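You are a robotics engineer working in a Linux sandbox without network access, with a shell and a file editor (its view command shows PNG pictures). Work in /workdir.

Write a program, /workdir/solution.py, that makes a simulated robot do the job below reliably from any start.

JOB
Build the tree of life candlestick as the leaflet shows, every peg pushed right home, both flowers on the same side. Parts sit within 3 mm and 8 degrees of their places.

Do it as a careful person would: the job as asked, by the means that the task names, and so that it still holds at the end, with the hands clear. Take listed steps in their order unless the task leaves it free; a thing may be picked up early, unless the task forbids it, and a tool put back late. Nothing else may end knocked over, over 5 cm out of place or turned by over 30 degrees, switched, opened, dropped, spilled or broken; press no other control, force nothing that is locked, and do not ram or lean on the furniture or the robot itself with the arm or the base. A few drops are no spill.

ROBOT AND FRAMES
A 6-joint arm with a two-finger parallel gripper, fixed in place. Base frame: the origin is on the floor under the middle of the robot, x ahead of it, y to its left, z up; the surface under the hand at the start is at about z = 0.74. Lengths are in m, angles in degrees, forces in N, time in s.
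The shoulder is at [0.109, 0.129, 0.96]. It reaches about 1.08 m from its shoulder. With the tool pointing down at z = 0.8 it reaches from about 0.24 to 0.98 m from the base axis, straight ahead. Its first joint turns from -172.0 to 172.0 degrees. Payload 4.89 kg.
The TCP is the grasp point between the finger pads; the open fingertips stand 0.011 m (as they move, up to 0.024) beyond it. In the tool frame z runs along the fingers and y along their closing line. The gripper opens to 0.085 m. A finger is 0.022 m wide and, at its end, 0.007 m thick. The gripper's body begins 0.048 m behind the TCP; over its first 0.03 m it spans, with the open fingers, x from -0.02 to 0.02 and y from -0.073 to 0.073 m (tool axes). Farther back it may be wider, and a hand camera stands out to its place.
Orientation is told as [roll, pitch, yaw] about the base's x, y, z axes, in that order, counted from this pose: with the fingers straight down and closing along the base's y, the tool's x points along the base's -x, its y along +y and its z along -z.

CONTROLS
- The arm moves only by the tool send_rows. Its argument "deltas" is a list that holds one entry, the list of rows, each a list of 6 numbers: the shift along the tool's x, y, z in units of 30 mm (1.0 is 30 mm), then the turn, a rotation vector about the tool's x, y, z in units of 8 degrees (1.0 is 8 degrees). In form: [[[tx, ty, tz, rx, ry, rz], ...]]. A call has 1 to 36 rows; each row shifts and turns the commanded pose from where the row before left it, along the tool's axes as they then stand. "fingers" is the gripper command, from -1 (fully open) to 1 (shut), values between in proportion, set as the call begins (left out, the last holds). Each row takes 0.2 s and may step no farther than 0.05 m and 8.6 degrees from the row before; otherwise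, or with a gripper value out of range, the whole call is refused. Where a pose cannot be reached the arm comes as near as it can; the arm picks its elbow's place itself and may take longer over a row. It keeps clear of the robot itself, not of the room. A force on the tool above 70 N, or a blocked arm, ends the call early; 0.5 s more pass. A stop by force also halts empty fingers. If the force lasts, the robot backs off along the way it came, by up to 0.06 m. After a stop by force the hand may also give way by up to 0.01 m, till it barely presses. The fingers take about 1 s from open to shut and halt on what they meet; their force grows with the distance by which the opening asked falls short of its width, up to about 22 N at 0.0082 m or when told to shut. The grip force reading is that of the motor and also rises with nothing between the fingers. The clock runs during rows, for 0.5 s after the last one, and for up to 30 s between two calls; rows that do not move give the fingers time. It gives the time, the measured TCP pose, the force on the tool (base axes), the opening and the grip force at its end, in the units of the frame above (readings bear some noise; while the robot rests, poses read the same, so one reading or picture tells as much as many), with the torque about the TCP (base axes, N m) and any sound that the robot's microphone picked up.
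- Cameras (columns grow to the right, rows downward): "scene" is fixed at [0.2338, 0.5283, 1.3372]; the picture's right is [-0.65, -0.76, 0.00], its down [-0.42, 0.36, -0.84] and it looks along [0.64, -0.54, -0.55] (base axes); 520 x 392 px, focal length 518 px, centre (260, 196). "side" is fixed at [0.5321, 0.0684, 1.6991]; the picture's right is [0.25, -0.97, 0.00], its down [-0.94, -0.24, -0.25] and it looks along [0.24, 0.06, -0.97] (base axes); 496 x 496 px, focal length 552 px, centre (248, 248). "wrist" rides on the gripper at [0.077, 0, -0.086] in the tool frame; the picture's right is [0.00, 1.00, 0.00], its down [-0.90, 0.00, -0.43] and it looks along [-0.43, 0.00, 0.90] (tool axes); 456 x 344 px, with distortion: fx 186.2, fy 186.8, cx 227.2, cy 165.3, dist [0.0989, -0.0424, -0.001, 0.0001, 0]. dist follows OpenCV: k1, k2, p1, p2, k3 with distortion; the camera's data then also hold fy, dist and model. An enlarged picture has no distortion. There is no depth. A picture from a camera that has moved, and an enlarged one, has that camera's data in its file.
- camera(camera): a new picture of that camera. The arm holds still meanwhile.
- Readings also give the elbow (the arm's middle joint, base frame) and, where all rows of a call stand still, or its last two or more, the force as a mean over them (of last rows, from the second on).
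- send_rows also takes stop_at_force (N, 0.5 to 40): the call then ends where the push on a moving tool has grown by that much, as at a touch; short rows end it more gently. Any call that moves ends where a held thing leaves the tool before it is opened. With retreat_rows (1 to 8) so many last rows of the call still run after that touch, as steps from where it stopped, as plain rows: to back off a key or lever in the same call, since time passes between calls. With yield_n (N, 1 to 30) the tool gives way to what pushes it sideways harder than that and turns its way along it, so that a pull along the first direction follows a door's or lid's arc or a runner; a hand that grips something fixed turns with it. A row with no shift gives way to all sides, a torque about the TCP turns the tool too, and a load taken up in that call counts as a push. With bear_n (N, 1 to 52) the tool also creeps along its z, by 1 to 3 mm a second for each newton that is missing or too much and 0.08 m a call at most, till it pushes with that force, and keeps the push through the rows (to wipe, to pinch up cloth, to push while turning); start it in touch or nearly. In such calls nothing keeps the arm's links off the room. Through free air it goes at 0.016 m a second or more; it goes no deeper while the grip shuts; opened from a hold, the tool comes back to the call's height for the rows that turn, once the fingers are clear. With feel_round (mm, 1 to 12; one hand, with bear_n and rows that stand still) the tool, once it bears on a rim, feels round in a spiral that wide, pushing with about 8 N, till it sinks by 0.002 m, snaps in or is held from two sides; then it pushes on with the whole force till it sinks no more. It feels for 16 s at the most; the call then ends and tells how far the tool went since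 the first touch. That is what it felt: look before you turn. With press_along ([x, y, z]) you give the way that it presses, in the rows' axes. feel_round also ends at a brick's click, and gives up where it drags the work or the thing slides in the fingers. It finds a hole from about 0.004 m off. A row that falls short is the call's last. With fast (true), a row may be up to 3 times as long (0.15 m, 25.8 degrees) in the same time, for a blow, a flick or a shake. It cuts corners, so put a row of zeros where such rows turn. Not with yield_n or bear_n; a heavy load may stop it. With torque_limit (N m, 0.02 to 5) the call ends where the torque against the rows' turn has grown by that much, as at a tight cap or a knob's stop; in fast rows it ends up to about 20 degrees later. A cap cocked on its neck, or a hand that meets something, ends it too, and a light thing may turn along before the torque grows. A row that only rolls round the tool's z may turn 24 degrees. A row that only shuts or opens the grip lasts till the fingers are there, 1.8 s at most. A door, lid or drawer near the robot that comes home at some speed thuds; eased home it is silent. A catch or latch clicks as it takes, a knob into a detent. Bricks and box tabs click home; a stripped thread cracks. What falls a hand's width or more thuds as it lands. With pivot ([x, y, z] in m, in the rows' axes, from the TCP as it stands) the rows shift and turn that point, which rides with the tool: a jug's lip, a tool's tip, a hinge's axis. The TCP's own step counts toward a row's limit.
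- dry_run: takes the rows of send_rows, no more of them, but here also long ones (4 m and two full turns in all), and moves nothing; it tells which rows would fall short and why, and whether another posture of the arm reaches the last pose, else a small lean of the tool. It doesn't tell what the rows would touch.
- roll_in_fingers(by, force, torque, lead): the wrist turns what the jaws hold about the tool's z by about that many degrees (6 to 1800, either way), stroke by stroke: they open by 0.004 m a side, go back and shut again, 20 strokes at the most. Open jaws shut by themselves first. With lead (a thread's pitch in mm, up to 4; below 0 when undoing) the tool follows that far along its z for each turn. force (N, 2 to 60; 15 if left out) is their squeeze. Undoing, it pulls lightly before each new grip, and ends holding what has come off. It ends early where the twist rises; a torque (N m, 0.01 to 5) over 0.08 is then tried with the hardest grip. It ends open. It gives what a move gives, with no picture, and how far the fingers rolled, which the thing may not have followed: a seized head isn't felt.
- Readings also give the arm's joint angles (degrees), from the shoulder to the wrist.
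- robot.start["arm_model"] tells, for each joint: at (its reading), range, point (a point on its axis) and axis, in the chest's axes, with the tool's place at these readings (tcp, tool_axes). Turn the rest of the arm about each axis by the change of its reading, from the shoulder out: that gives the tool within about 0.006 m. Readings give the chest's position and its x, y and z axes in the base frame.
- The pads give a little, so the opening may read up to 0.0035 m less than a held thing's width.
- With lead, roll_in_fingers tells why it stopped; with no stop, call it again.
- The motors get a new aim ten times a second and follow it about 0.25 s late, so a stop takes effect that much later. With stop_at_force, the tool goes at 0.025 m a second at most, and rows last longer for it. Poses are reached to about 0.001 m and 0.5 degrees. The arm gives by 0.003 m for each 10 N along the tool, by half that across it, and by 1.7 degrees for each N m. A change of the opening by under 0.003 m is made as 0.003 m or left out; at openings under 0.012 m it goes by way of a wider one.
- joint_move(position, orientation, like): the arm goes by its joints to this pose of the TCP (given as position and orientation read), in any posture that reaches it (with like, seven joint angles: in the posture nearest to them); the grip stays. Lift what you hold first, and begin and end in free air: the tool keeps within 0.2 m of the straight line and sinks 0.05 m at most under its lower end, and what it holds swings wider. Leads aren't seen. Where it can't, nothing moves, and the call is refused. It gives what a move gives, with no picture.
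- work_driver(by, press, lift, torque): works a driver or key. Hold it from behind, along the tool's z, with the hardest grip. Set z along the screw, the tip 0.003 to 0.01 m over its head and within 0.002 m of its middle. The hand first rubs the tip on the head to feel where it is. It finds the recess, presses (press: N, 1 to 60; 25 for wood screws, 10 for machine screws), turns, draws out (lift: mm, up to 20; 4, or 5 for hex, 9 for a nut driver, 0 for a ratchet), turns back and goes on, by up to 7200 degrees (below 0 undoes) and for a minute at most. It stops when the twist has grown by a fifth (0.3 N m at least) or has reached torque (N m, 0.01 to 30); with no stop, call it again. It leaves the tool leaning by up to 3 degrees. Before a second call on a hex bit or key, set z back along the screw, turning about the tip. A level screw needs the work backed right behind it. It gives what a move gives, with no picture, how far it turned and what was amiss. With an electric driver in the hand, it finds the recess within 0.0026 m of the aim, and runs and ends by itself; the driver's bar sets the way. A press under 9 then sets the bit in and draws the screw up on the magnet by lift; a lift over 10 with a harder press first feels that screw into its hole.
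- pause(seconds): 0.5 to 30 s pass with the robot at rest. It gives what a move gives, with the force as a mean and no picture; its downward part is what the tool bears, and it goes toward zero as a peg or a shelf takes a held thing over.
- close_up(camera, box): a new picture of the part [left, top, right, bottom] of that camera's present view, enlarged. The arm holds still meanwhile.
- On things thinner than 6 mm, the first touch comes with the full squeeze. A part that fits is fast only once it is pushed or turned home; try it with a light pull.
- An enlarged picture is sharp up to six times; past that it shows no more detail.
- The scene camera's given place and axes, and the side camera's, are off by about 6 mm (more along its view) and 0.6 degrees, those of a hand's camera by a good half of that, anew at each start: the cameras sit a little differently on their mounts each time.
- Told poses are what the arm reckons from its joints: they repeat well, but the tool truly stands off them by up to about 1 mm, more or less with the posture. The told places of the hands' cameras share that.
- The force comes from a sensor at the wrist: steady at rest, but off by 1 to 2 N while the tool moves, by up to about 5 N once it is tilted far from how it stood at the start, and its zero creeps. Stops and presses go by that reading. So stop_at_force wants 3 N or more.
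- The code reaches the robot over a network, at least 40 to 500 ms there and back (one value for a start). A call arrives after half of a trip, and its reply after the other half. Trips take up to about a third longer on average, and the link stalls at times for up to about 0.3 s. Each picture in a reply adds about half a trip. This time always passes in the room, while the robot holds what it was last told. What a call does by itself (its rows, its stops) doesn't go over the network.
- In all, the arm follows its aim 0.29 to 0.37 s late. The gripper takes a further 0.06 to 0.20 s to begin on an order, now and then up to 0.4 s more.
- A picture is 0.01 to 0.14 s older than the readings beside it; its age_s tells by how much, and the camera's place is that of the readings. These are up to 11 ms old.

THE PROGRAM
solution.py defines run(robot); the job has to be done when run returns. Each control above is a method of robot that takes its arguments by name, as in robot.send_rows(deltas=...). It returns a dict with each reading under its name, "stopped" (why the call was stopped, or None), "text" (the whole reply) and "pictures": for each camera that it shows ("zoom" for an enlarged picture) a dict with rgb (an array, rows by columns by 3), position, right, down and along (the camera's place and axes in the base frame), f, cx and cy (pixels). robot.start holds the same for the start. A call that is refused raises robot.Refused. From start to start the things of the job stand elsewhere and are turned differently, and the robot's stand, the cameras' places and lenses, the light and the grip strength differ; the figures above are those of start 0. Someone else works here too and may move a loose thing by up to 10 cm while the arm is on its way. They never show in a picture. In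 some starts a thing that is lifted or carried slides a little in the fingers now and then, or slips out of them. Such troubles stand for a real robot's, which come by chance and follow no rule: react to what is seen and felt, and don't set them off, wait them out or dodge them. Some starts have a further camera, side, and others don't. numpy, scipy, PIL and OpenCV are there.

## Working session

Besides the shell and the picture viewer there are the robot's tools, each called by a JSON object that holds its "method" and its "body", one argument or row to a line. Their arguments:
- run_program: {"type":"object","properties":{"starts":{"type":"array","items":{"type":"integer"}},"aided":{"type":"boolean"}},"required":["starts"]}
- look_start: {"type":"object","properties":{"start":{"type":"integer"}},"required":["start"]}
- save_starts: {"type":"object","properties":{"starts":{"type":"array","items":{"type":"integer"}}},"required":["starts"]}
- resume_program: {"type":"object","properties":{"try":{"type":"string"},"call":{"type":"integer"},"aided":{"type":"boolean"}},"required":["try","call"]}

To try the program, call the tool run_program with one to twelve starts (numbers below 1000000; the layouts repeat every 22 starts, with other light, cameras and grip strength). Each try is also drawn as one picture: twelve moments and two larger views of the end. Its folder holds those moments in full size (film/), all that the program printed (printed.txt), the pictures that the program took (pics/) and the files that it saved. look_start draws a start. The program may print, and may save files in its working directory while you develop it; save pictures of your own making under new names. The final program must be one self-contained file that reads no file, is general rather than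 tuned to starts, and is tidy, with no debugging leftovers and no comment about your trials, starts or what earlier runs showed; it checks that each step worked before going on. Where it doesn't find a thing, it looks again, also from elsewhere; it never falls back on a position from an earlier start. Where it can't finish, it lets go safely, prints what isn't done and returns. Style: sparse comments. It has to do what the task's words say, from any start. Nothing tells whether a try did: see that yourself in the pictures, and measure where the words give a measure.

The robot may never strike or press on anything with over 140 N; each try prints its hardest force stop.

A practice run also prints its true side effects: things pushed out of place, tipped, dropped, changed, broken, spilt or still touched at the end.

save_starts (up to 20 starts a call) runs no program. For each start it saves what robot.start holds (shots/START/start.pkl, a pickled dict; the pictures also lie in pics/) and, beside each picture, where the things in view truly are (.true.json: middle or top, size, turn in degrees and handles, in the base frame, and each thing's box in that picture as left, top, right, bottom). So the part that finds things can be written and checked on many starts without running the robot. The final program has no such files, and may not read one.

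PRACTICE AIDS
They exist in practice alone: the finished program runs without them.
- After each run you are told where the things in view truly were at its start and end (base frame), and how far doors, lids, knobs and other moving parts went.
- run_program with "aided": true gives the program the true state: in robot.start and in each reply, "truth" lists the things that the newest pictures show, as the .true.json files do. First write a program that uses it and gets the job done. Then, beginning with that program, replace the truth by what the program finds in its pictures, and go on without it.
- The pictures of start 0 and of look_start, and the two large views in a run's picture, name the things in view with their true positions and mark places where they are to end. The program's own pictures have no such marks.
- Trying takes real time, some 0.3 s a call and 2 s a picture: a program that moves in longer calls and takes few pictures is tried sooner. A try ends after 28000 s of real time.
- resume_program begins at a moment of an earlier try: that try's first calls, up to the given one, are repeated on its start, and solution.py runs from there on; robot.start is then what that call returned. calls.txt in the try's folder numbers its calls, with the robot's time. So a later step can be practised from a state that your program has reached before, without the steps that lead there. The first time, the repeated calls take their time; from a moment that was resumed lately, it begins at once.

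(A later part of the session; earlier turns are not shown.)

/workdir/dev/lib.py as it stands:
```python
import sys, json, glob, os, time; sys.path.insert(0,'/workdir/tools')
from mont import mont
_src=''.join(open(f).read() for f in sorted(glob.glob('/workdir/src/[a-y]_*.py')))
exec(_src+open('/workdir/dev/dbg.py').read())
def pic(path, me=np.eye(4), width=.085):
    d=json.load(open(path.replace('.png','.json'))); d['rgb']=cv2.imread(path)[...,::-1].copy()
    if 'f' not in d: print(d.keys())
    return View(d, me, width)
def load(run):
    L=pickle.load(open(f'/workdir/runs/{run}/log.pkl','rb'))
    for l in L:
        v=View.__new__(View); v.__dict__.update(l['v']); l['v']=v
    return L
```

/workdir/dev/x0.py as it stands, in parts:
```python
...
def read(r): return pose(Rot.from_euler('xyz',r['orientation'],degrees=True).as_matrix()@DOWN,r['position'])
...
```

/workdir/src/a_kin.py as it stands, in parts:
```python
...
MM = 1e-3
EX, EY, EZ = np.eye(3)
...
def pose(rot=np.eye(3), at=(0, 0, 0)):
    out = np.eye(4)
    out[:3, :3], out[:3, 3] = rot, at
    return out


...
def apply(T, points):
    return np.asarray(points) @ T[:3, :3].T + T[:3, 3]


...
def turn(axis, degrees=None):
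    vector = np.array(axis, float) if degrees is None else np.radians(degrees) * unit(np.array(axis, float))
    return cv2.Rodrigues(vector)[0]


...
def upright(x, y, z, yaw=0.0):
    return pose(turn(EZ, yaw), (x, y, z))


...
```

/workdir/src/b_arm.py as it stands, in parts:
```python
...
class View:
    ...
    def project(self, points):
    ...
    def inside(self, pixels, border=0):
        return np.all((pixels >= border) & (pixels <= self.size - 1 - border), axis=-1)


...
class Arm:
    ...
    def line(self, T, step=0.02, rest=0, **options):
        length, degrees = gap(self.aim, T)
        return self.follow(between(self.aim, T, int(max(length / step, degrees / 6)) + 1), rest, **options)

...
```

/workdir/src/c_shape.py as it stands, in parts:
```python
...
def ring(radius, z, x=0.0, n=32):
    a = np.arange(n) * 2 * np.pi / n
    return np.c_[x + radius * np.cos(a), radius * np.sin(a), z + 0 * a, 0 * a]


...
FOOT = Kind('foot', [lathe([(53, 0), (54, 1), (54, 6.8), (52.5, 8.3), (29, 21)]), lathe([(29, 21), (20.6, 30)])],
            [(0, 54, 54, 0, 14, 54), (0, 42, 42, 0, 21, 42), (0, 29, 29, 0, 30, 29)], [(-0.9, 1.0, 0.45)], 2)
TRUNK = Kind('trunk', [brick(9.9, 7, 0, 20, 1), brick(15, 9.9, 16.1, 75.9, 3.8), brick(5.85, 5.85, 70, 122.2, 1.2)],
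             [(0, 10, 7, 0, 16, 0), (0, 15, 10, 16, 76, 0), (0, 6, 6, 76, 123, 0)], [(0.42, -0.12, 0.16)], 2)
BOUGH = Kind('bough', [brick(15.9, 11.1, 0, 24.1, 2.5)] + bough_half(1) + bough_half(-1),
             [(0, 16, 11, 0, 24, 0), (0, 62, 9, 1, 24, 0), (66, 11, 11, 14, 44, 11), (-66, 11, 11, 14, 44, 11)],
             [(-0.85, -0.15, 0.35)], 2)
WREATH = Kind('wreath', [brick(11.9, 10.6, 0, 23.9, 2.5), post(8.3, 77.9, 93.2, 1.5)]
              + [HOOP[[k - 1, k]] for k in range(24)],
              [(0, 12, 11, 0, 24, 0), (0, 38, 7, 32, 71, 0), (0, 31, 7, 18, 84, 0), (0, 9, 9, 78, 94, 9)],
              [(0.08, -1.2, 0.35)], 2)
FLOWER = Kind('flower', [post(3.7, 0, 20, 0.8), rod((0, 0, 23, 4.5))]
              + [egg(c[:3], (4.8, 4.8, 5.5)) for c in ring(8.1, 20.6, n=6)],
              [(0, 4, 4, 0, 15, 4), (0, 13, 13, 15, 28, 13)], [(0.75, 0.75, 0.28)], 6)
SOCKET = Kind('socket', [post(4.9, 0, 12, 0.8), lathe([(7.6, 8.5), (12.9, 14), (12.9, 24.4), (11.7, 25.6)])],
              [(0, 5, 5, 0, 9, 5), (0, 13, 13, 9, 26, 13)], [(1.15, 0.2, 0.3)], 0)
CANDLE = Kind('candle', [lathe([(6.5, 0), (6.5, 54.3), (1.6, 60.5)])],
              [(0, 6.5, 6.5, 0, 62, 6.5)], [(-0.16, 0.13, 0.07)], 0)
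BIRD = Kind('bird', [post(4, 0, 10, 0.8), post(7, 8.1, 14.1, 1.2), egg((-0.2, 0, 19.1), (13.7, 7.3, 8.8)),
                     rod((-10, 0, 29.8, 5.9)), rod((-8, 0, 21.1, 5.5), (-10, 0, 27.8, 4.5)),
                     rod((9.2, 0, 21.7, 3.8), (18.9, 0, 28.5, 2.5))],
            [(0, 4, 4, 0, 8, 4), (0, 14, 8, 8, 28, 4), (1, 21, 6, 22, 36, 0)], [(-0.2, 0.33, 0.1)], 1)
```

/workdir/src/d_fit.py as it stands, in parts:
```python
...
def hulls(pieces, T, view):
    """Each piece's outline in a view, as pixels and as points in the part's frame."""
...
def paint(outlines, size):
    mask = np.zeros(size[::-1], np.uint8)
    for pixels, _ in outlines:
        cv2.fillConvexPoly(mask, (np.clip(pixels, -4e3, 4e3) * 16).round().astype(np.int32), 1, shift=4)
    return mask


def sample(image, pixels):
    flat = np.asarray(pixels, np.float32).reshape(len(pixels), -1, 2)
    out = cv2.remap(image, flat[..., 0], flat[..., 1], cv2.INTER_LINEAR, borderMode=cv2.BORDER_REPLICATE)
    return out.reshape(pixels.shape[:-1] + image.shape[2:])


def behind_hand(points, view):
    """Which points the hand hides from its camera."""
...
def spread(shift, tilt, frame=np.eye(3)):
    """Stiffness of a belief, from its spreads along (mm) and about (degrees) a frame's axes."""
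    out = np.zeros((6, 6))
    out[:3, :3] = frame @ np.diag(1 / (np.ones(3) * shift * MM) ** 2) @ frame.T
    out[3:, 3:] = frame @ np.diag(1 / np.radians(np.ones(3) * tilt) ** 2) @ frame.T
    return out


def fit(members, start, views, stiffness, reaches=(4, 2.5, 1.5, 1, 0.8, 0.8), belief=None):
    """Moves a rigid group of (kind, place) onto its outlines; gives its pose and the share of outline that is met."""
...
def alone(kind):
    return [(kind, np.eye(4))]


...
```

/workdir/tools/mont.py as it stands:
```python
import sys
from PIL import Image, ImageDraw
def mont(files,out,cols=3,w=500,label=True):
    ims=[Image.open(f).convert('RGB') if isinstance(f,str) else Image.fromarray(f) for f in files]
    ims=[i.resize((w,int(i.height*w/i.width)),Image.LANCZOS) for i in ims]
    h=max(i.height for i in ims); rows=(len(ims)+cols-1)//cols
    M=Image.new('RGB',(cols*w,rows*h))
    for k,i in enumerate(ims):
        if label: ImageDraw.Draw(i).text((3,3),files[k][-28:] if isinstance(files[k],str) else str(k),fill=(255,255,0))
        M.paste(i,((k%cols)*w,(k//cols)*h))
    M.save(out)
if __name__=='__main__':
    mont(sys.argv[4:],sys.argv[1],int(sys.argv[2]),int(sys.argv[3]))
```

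View /workdir/view/a.png

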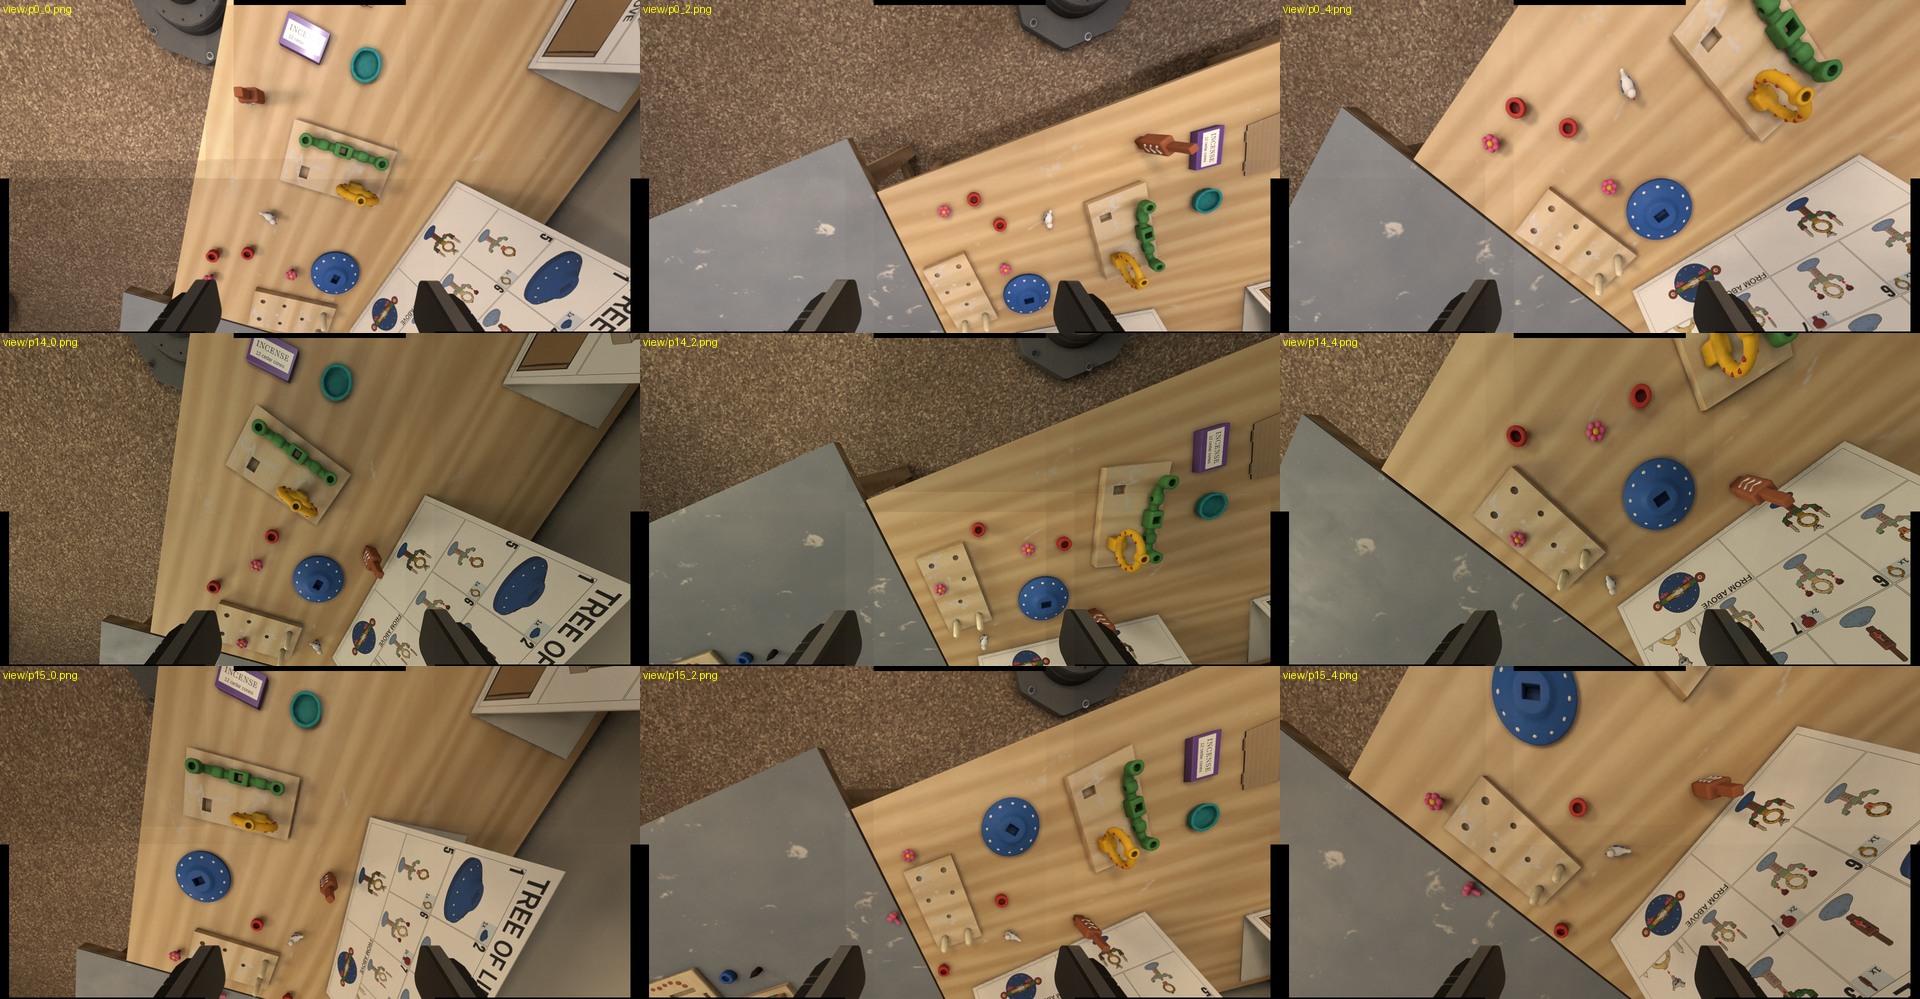

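```bash
cd /workdir && cat >> dev/lib.py <<'EOF'
FIX={0:((1.009,.319,-52),(.954,-.009,-40),(.678,.227,-41)),2:((.981,.195,-38),(.877,-.134,-45),(.6,.091,-44)),5:((.974,.31,-44),(.75,-.065,-38),(.593,.125,-29)),
7:((.824,.32,-46),(.771,-.099,-45),(.563,.169,-56)),11:((.876,.325,-44),(.806,-.064,-45),None),12:((.912,.358,-46),(.786,-.052,-55),(.531,.146,-35)),
14:((.958,.282,-49),(.877,-.064,-45),(.598,.169,-60)),15:((.906,.254,-35),(.841,-.099,-45),(.548,.102,-39)),17:((1.034,.232,-39),(.901,-.102,-48),(.712,.217,-62)),19:(None,(.983,-.028,-45),(.74,.259,-30))}
NAME={'candlestick foot':FOOT,'clay trunk':TRUNK,'clay bough':BOUGH,'clay wreath':WREATH,'clay bird':BIRD,'candle socket':SOCKET,'candle':CANDLE,'clay flower':FLOWER}
def true_parts(s):
    th={}
    for f in glob.glob(f'/workdir/shots/{s%22}/pics/*.true.json')+glob.glob(f'/workdir/shots/{s%22}/*.true.json'):
        d=json.load(open(f)); d=d if isinstance(d,list) else d.get('things',d)
        for t in d:
            if t['name'] in NAME: th[(t['name'],tuple(t['centre']))]=t
    return [(NAME[t['name']],upright(*(np.array(t['centre'])-[0,0,t['size'][2]/2]),t['yaw']),t) for t in th.values()]
def ortho(v,T,xr,yr,z=0,s=2):
    u=np.arange(xr[0]*s,xr[1]*s)/s; w=np.arange(yr[1]*s,yr[0]*s,-1)/s
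    G=np.zeros((len(w),len(u),3))+z; G[...,0]=u[None]; G[...,1]=w[:,None]
    px=v.project(apply(T,G*MM)).astype(np.float32); return cv2.remap(v.rgb,px[...,0],px[...,1],cv2.INTER_CUBIC)
EOF
python3 - <<'EOF'
exec(open('/workdir/dev/lib.py').read())
ims=[]
for s,k in ((15,4),(12,4),(5,2)):
    L=load(f'014_start{s}'); x,y,a=FIX[s][1]
    im=ortho(L[k]['v'],upright(x,y,.758,a+90),(-110,110),(-65,65),0,2.5); ims.append(im)
for s,k in ((15,0),(12,0),(5,2)):
    L=load(f'014_start{s}'); x,y,a=FIX[s][2]
    im=ortho(L[k]['v'],upright(x,y,.762,a+90),(-110,110),(-65,65),0,2.5); ims.append(im)
for s,k in ((15,0),(7,0),(7,4)):
    L=load(f'014_start{s}'); x,y,a=FIX[s][0]
    im=ortho(L[k]['v'],upright(x,y,.873,a)@pose(turn(EX,62)),(-275,275),(-162,163),0,1); ims.append(im)
cv2.imwrite('view/a.png',np.vstack([np.hstack(ims[i:i+3]) for i in (0,3,6)])[...,::-1])
EOF
```

```text
(no output)
```

View /workdir/view/a.png

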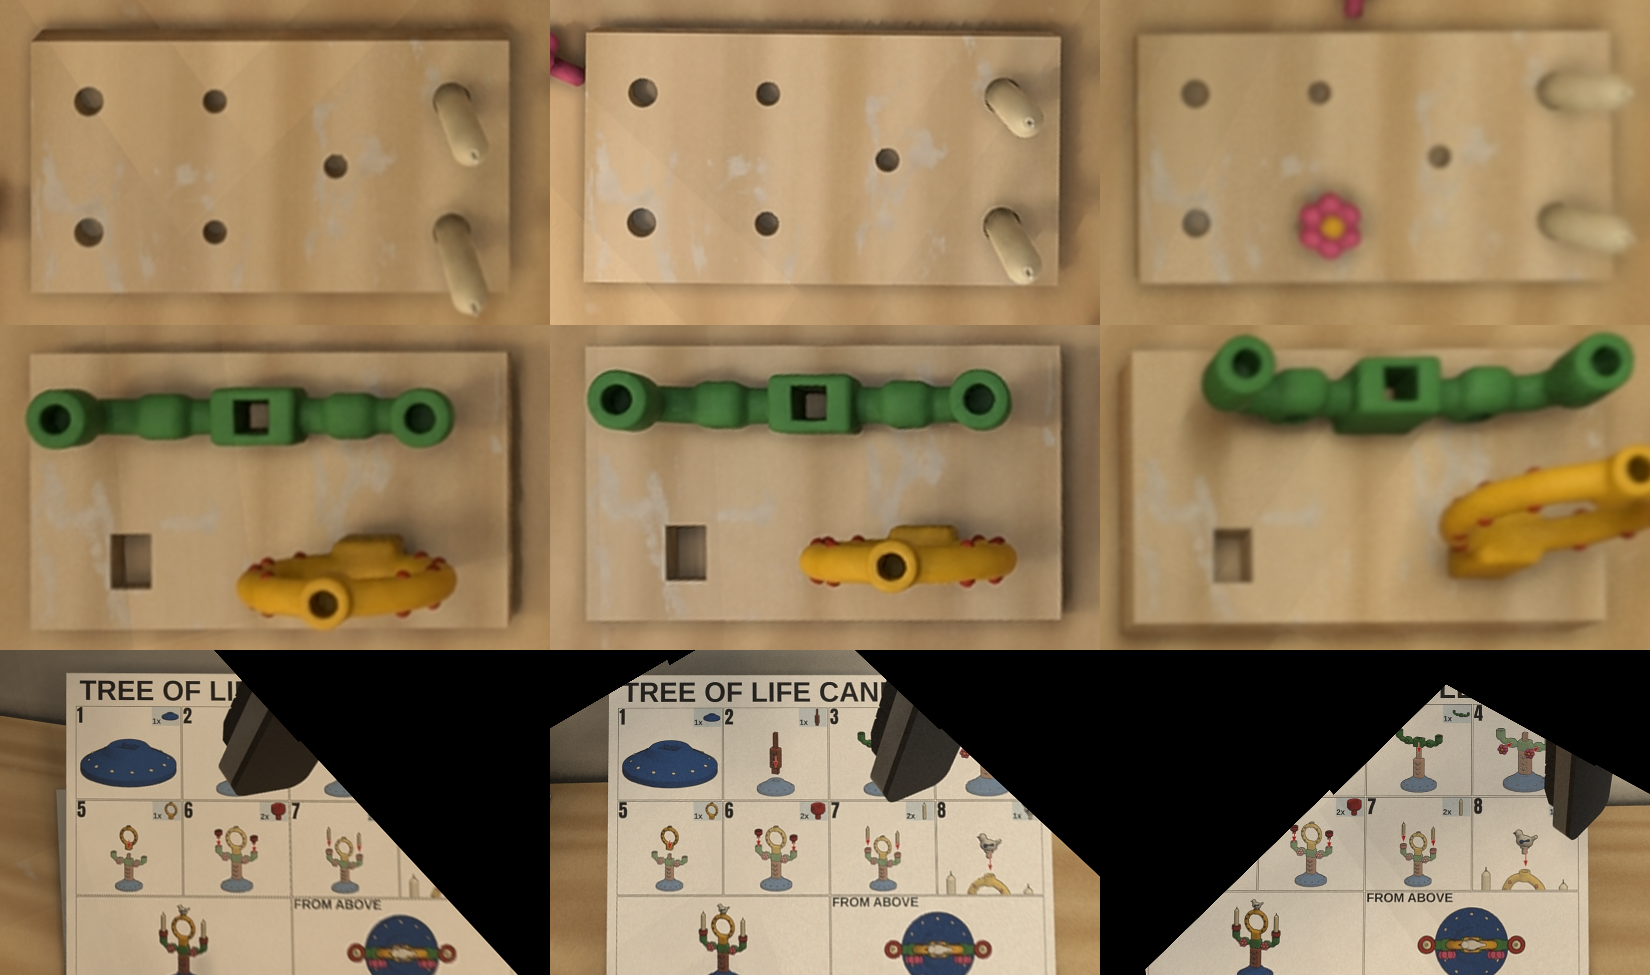

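```bash
cd /workdir && python3 - <<'EOF'
exec(open('/workdir/dev/lib.py').read())
ims=[]
for s,k in ((15,4),(7,0),(12,4)):
    L=load(f'014_start{s}'); x,y,a=FIX[s][0]
    ims.append(ortho(L[k]['v'],upright(x,y,.74,a),(-275,275),(-200,125),0,1))
for s,k,t in ((15,0,60),(7,0,62),(7,0,65)):
    L=load(f'014_start{s}'); x,y,a=FIX[s][0]
    ims.append(ortho(L[k]['v'],upright(x,y,.74,a)@pose(turn(EX,t),(0,-.104,0)),(-275,275),(-10,315),0,1))
cv2.imwrite('view/a.png',np.vstack([np.hstack(ims[i:i+3]) for i in (0,3)])[...,::-1])
np.set_printoptions(precision=2)
for s in FIX:
    L=load(f'014_start{s}'); P=true_parts(s); acc={}
    for k in (0,2,4):
        v=L[k]['v']; sm=cv2.GaussianBlur(v.rgb.astype(np.float32),(0,0),.8); lg=np.log(sm+6); ti=np.dstack([lg[...,[0,2]]-lg[...,1:2],sm[...,1]])
        for kind,T,t in P:
            if behind_hand(T[None,:3,3],v)[0]: continue
            m=cv2.erode(paint(hulls(kind.pieces,T,v),v.size),np.ones((5,5)))>0
            if kind in (CANDLE,BIRD,TRUNK,WREATH): acc.setdefault(kind.name,[]).append(ti[m])
            if kind is FOOT:
                px=v.project(apply(T,ring(.075,0)[:,:3])); acc.setdefault('wood',[]).append(sample(ti,px[v.inside(px)]))
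        x,y,a=FIX[s][1]; px=v.project(apply(upright(x,y,.758,a),np.random.uniform(-1,1,(200,3))*[.045,.06,0])); acc.setdefault('block',[]).append(sample(ti,px))
        if FIX[s][0]:
            x,y,a=FIX[s][0]; px=v.project(apply(upright(x,y,.74,a)@pose(turn(EX,62),(0,-.104,0)),np.random.uniform(0,1,(200,3))*[.4,.1,0]-[.2,0,0])); acc.setdefault('leaf',[]).append(sample(ti,px[v.inside(px)]) if v.inside(px).any() else np.zeros((0,3)))
    w=np.median(np.vstack(acc['wood']),0)
    print(s,'wood',w,*[f"{n} {np.r_[(np.median(np.vstack(a),0)-w)[:2],np.median(np.vstack(a),0)[2]/w[2]]}" for n,a in acc.items() if n!='wood'])
EOF
```

```text
0 wood [  0.23  -0.34 150.16] trunk [ 0.36 -0.12  0.46] wreath [ 0.12 -0.94  0.81] bird [-0.14  0.25  1.29] candle [-0.09  0.08  1.11] block [-0.05  0.09  1.19] leaf [-0.14  0.24  1.2 ]
2 wood [  0.24  -0.4  139.79] trunk [ 0.37 -0.12  0.38] wreath [ 0.09 -0.98  1.02] bird [-0.11  0.22  0.93] candle [-0.06  0.08  1.13] block [-0.06  0.09  1.14] leaf [-0.14  0.24  1.41]
5 wood [  0.21  -0.4  139.24] trunk [ 0.39 -0.13  0.42] wreath [ 0.13 -1.04  0.77] candle [-0.07  0.08  1.1 ] block [-0.04  0.1   1.11] leaf [-0.12  0.24  1.18] bird [-0.13  0.26  1.25]
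7 wood [  0.22  -0.4  141.48] trunk [ 0.34 -0.05  0.42] wreath [ 0.1  -1.    0.93] bird [-0.15  0.28  1.17] candle [-0.07  0.07  1.01] block [-0.05  0.12  1.22] leaf [-0.14  0.27  1.3 ]
11 wood [  0.19  -0.38 109.89] trunk [ 0.4  -0.14  0.48] wreath [ 0.14 -1.14  0.87] bird [-0.12  0.23  0.87] candle [-0.05  0.03  0.93] block [-0.03  0.07  1.12] leaf [-0.11  0.21  1.22]
12 wood [  0.2   -0.33 140.96] trunk [ 0.41 -0.15  0.45] wreath [ 0.13 -1.1   0.8 ] bird [-0.12  0.22  1.19] candle [-0.06  0.03  0.94] block [-0.03  0.07  1.14] leaf [-0.11  0.21  1.13]
14 wood [  0.23  -0.42 109.57] trunk [ 0.32 -0.07  0.64] wreath [ 0.07 -0.69  1.01] bird [-0.16  0.25  1.31] candle [-0.1   0.07  1.23] block [-0.06  0.08  1.28] leaf [-0.15  0.24  1.35]
15 wood [  0.22  -0.38 139.98] trunk [ 0.41 -0.17  0.44] wreath [ 0.15 -1.09  0.75] bird [-0.12  0.22  1.02] candle [-0.04  0.01  0.82] block [-0.03  0.05  1.05] leaf [-0.1   0.19  1.16]
17 wood [  0.21  -0.41 148.35] trunk [ 0.36 -0.1   0.38] wreath [ 0.11 -1.08  0.84] bird [-0.14  0.25  1.2 ] candle [-0.05  0.04  0.92] block [-0.05  0.09  1.16] leaf [-0.14  0.23  1.21]
19 wood [  0.19  -0.31 129.42] trunk [ 0.37 -0.08  0.41] wreath [ 0.13 -0.99  0.79] bird [-0.13  0.26  1.1 ] candle [-0.07  0.05  1.11] block [-0.04  0.09  1.19]
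```

View /workdir/view/a.png

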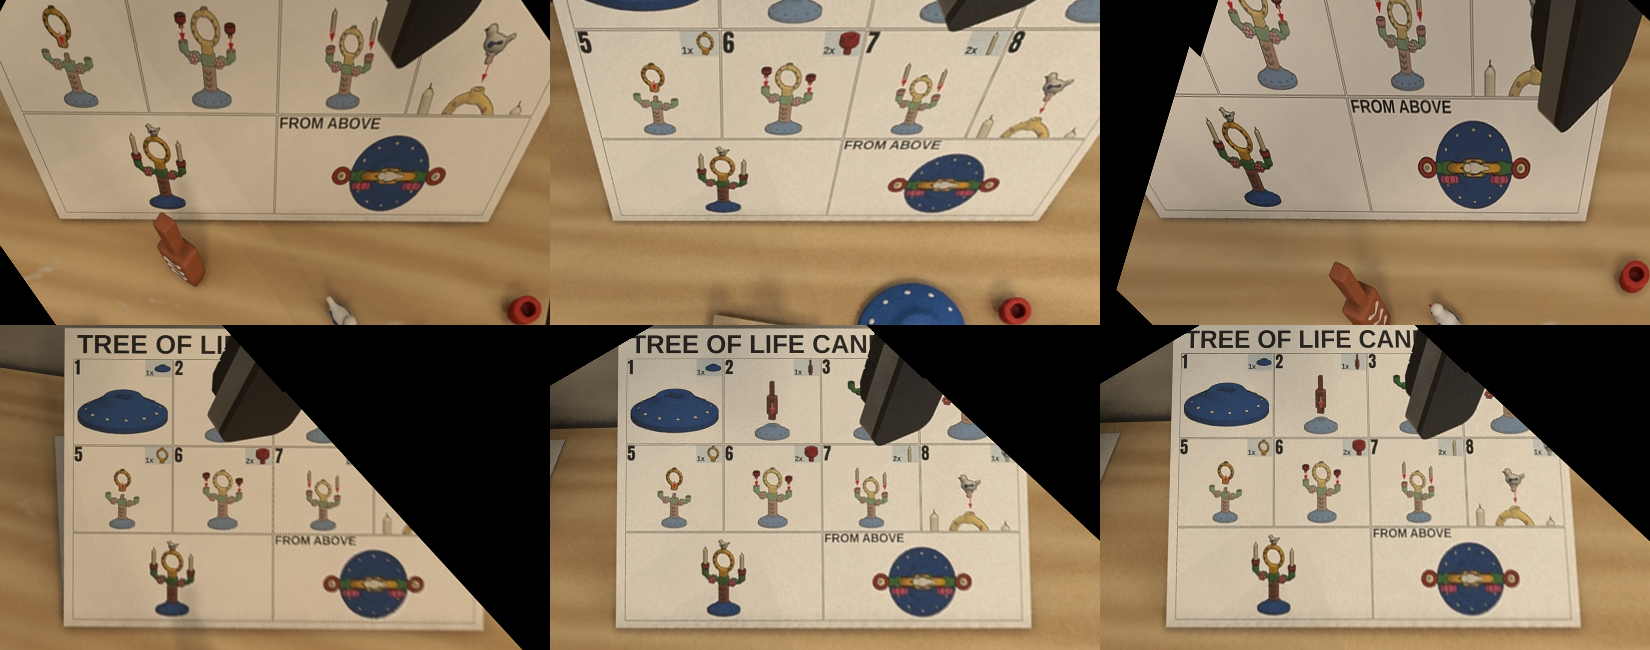

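```bash
cd /workdir && python3 - <<'EOF'
exec(open('/workdir/dev/lib.py').read())
acc={}
for s in FIX:
    L=load(f'014_start{s}'); P=true_parts(s)
    for k in (0,2,4):
        v=L[k]['v']; sm=cv2.GaussianBlur(v.rgb.astype(np.float32),(0,0),.8); lg=np.log(sm+6); ti=lg[...,[0,2]]-lg[...,1:2]
        F=[T for kind,T,t in P if kind is FOOT][0]
        G=np.random.uniform(-1,1,(3000,3))*[.2,.2,0]+[.7,0.08,.74]; px=v.project(G); w=sample(ti,px[v.inside(px)]); w=np.median(w[(w[:,0]>.12)&(w[:,1]<-.22)],0)
        t=ti-w+[.13,-.23]
        G=np.random.uniform(-1,1,(3000,3))*[.12,.12,0]+[.72,0.08,.74]; px=v.project(G); acc.setdefault('wood',[]).append(sample(t.astype(np.float32),px[v.inside(px)])[:300])
        acc.setdefault('grey',[]).append(t[450:560,30:200].reshape(-1,2)[::60] if k==4 else np.zeros((0,2)))
        acc.setdefault('floor',[]).append(t[30:100,30:200].reshape(-1,2)[::60] if k==2 else np.zeros((0,2)))
        for kind,T,tt in P:
            if behind_hand(T[None,:3,3],v)[0]: continue
            T,met=fit(alone(kind),T,[v],spread((8,8,.1),.1),(6,4,2,1))
            if met<.6 and kind not in (CANDLE,BIRD): continue
            m=cv2.erode(paint(hulls(kind.pieces,T,v),v.size),np.ones((3,3)))>0
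            x=t[m]; acc.setdefault(kind.name,[]).append(x[::max(1,len(x)//200)])
col=dict(wood=(150,120,60),grey=(120,120,120),floor=(90,60,40),foot=(0,0,255),trunk=(200,60,0),bough=(0,170,0),wreath=(220,200,0),flower=(255,0,200),socket=(255,0,0),candle=(0,200,200),bird=(0,0,0))
out=[]
for S,names in ((230,list(col)),(900,['floor','wood','grey','trunk','candle','bird'])):
    im=np.full((800,800,3),255,np.uint8)
    for g in np.arange(-2,2.01,.5 if S<300 else .1): c=int(400+g*S); cv2.line(im,(c,0),(c,800),(220,)*3); cv2.line(im,(0,c),(800,c),(220,)*3)
    cv2.circle(im,(400,400),4,(255,0,0),-1)
    for n in names:
        x=np.vstack(acc[n]); p=np.clip((400+x*[S,-S]).astype(int),0,799); im[p[:,1],p[:,0]]=col[n]
    out.append(im)
cv2.imwrite('view/a.png',np.hstack(out)[...,::-1])
EOF
```

```text
(no output)
```

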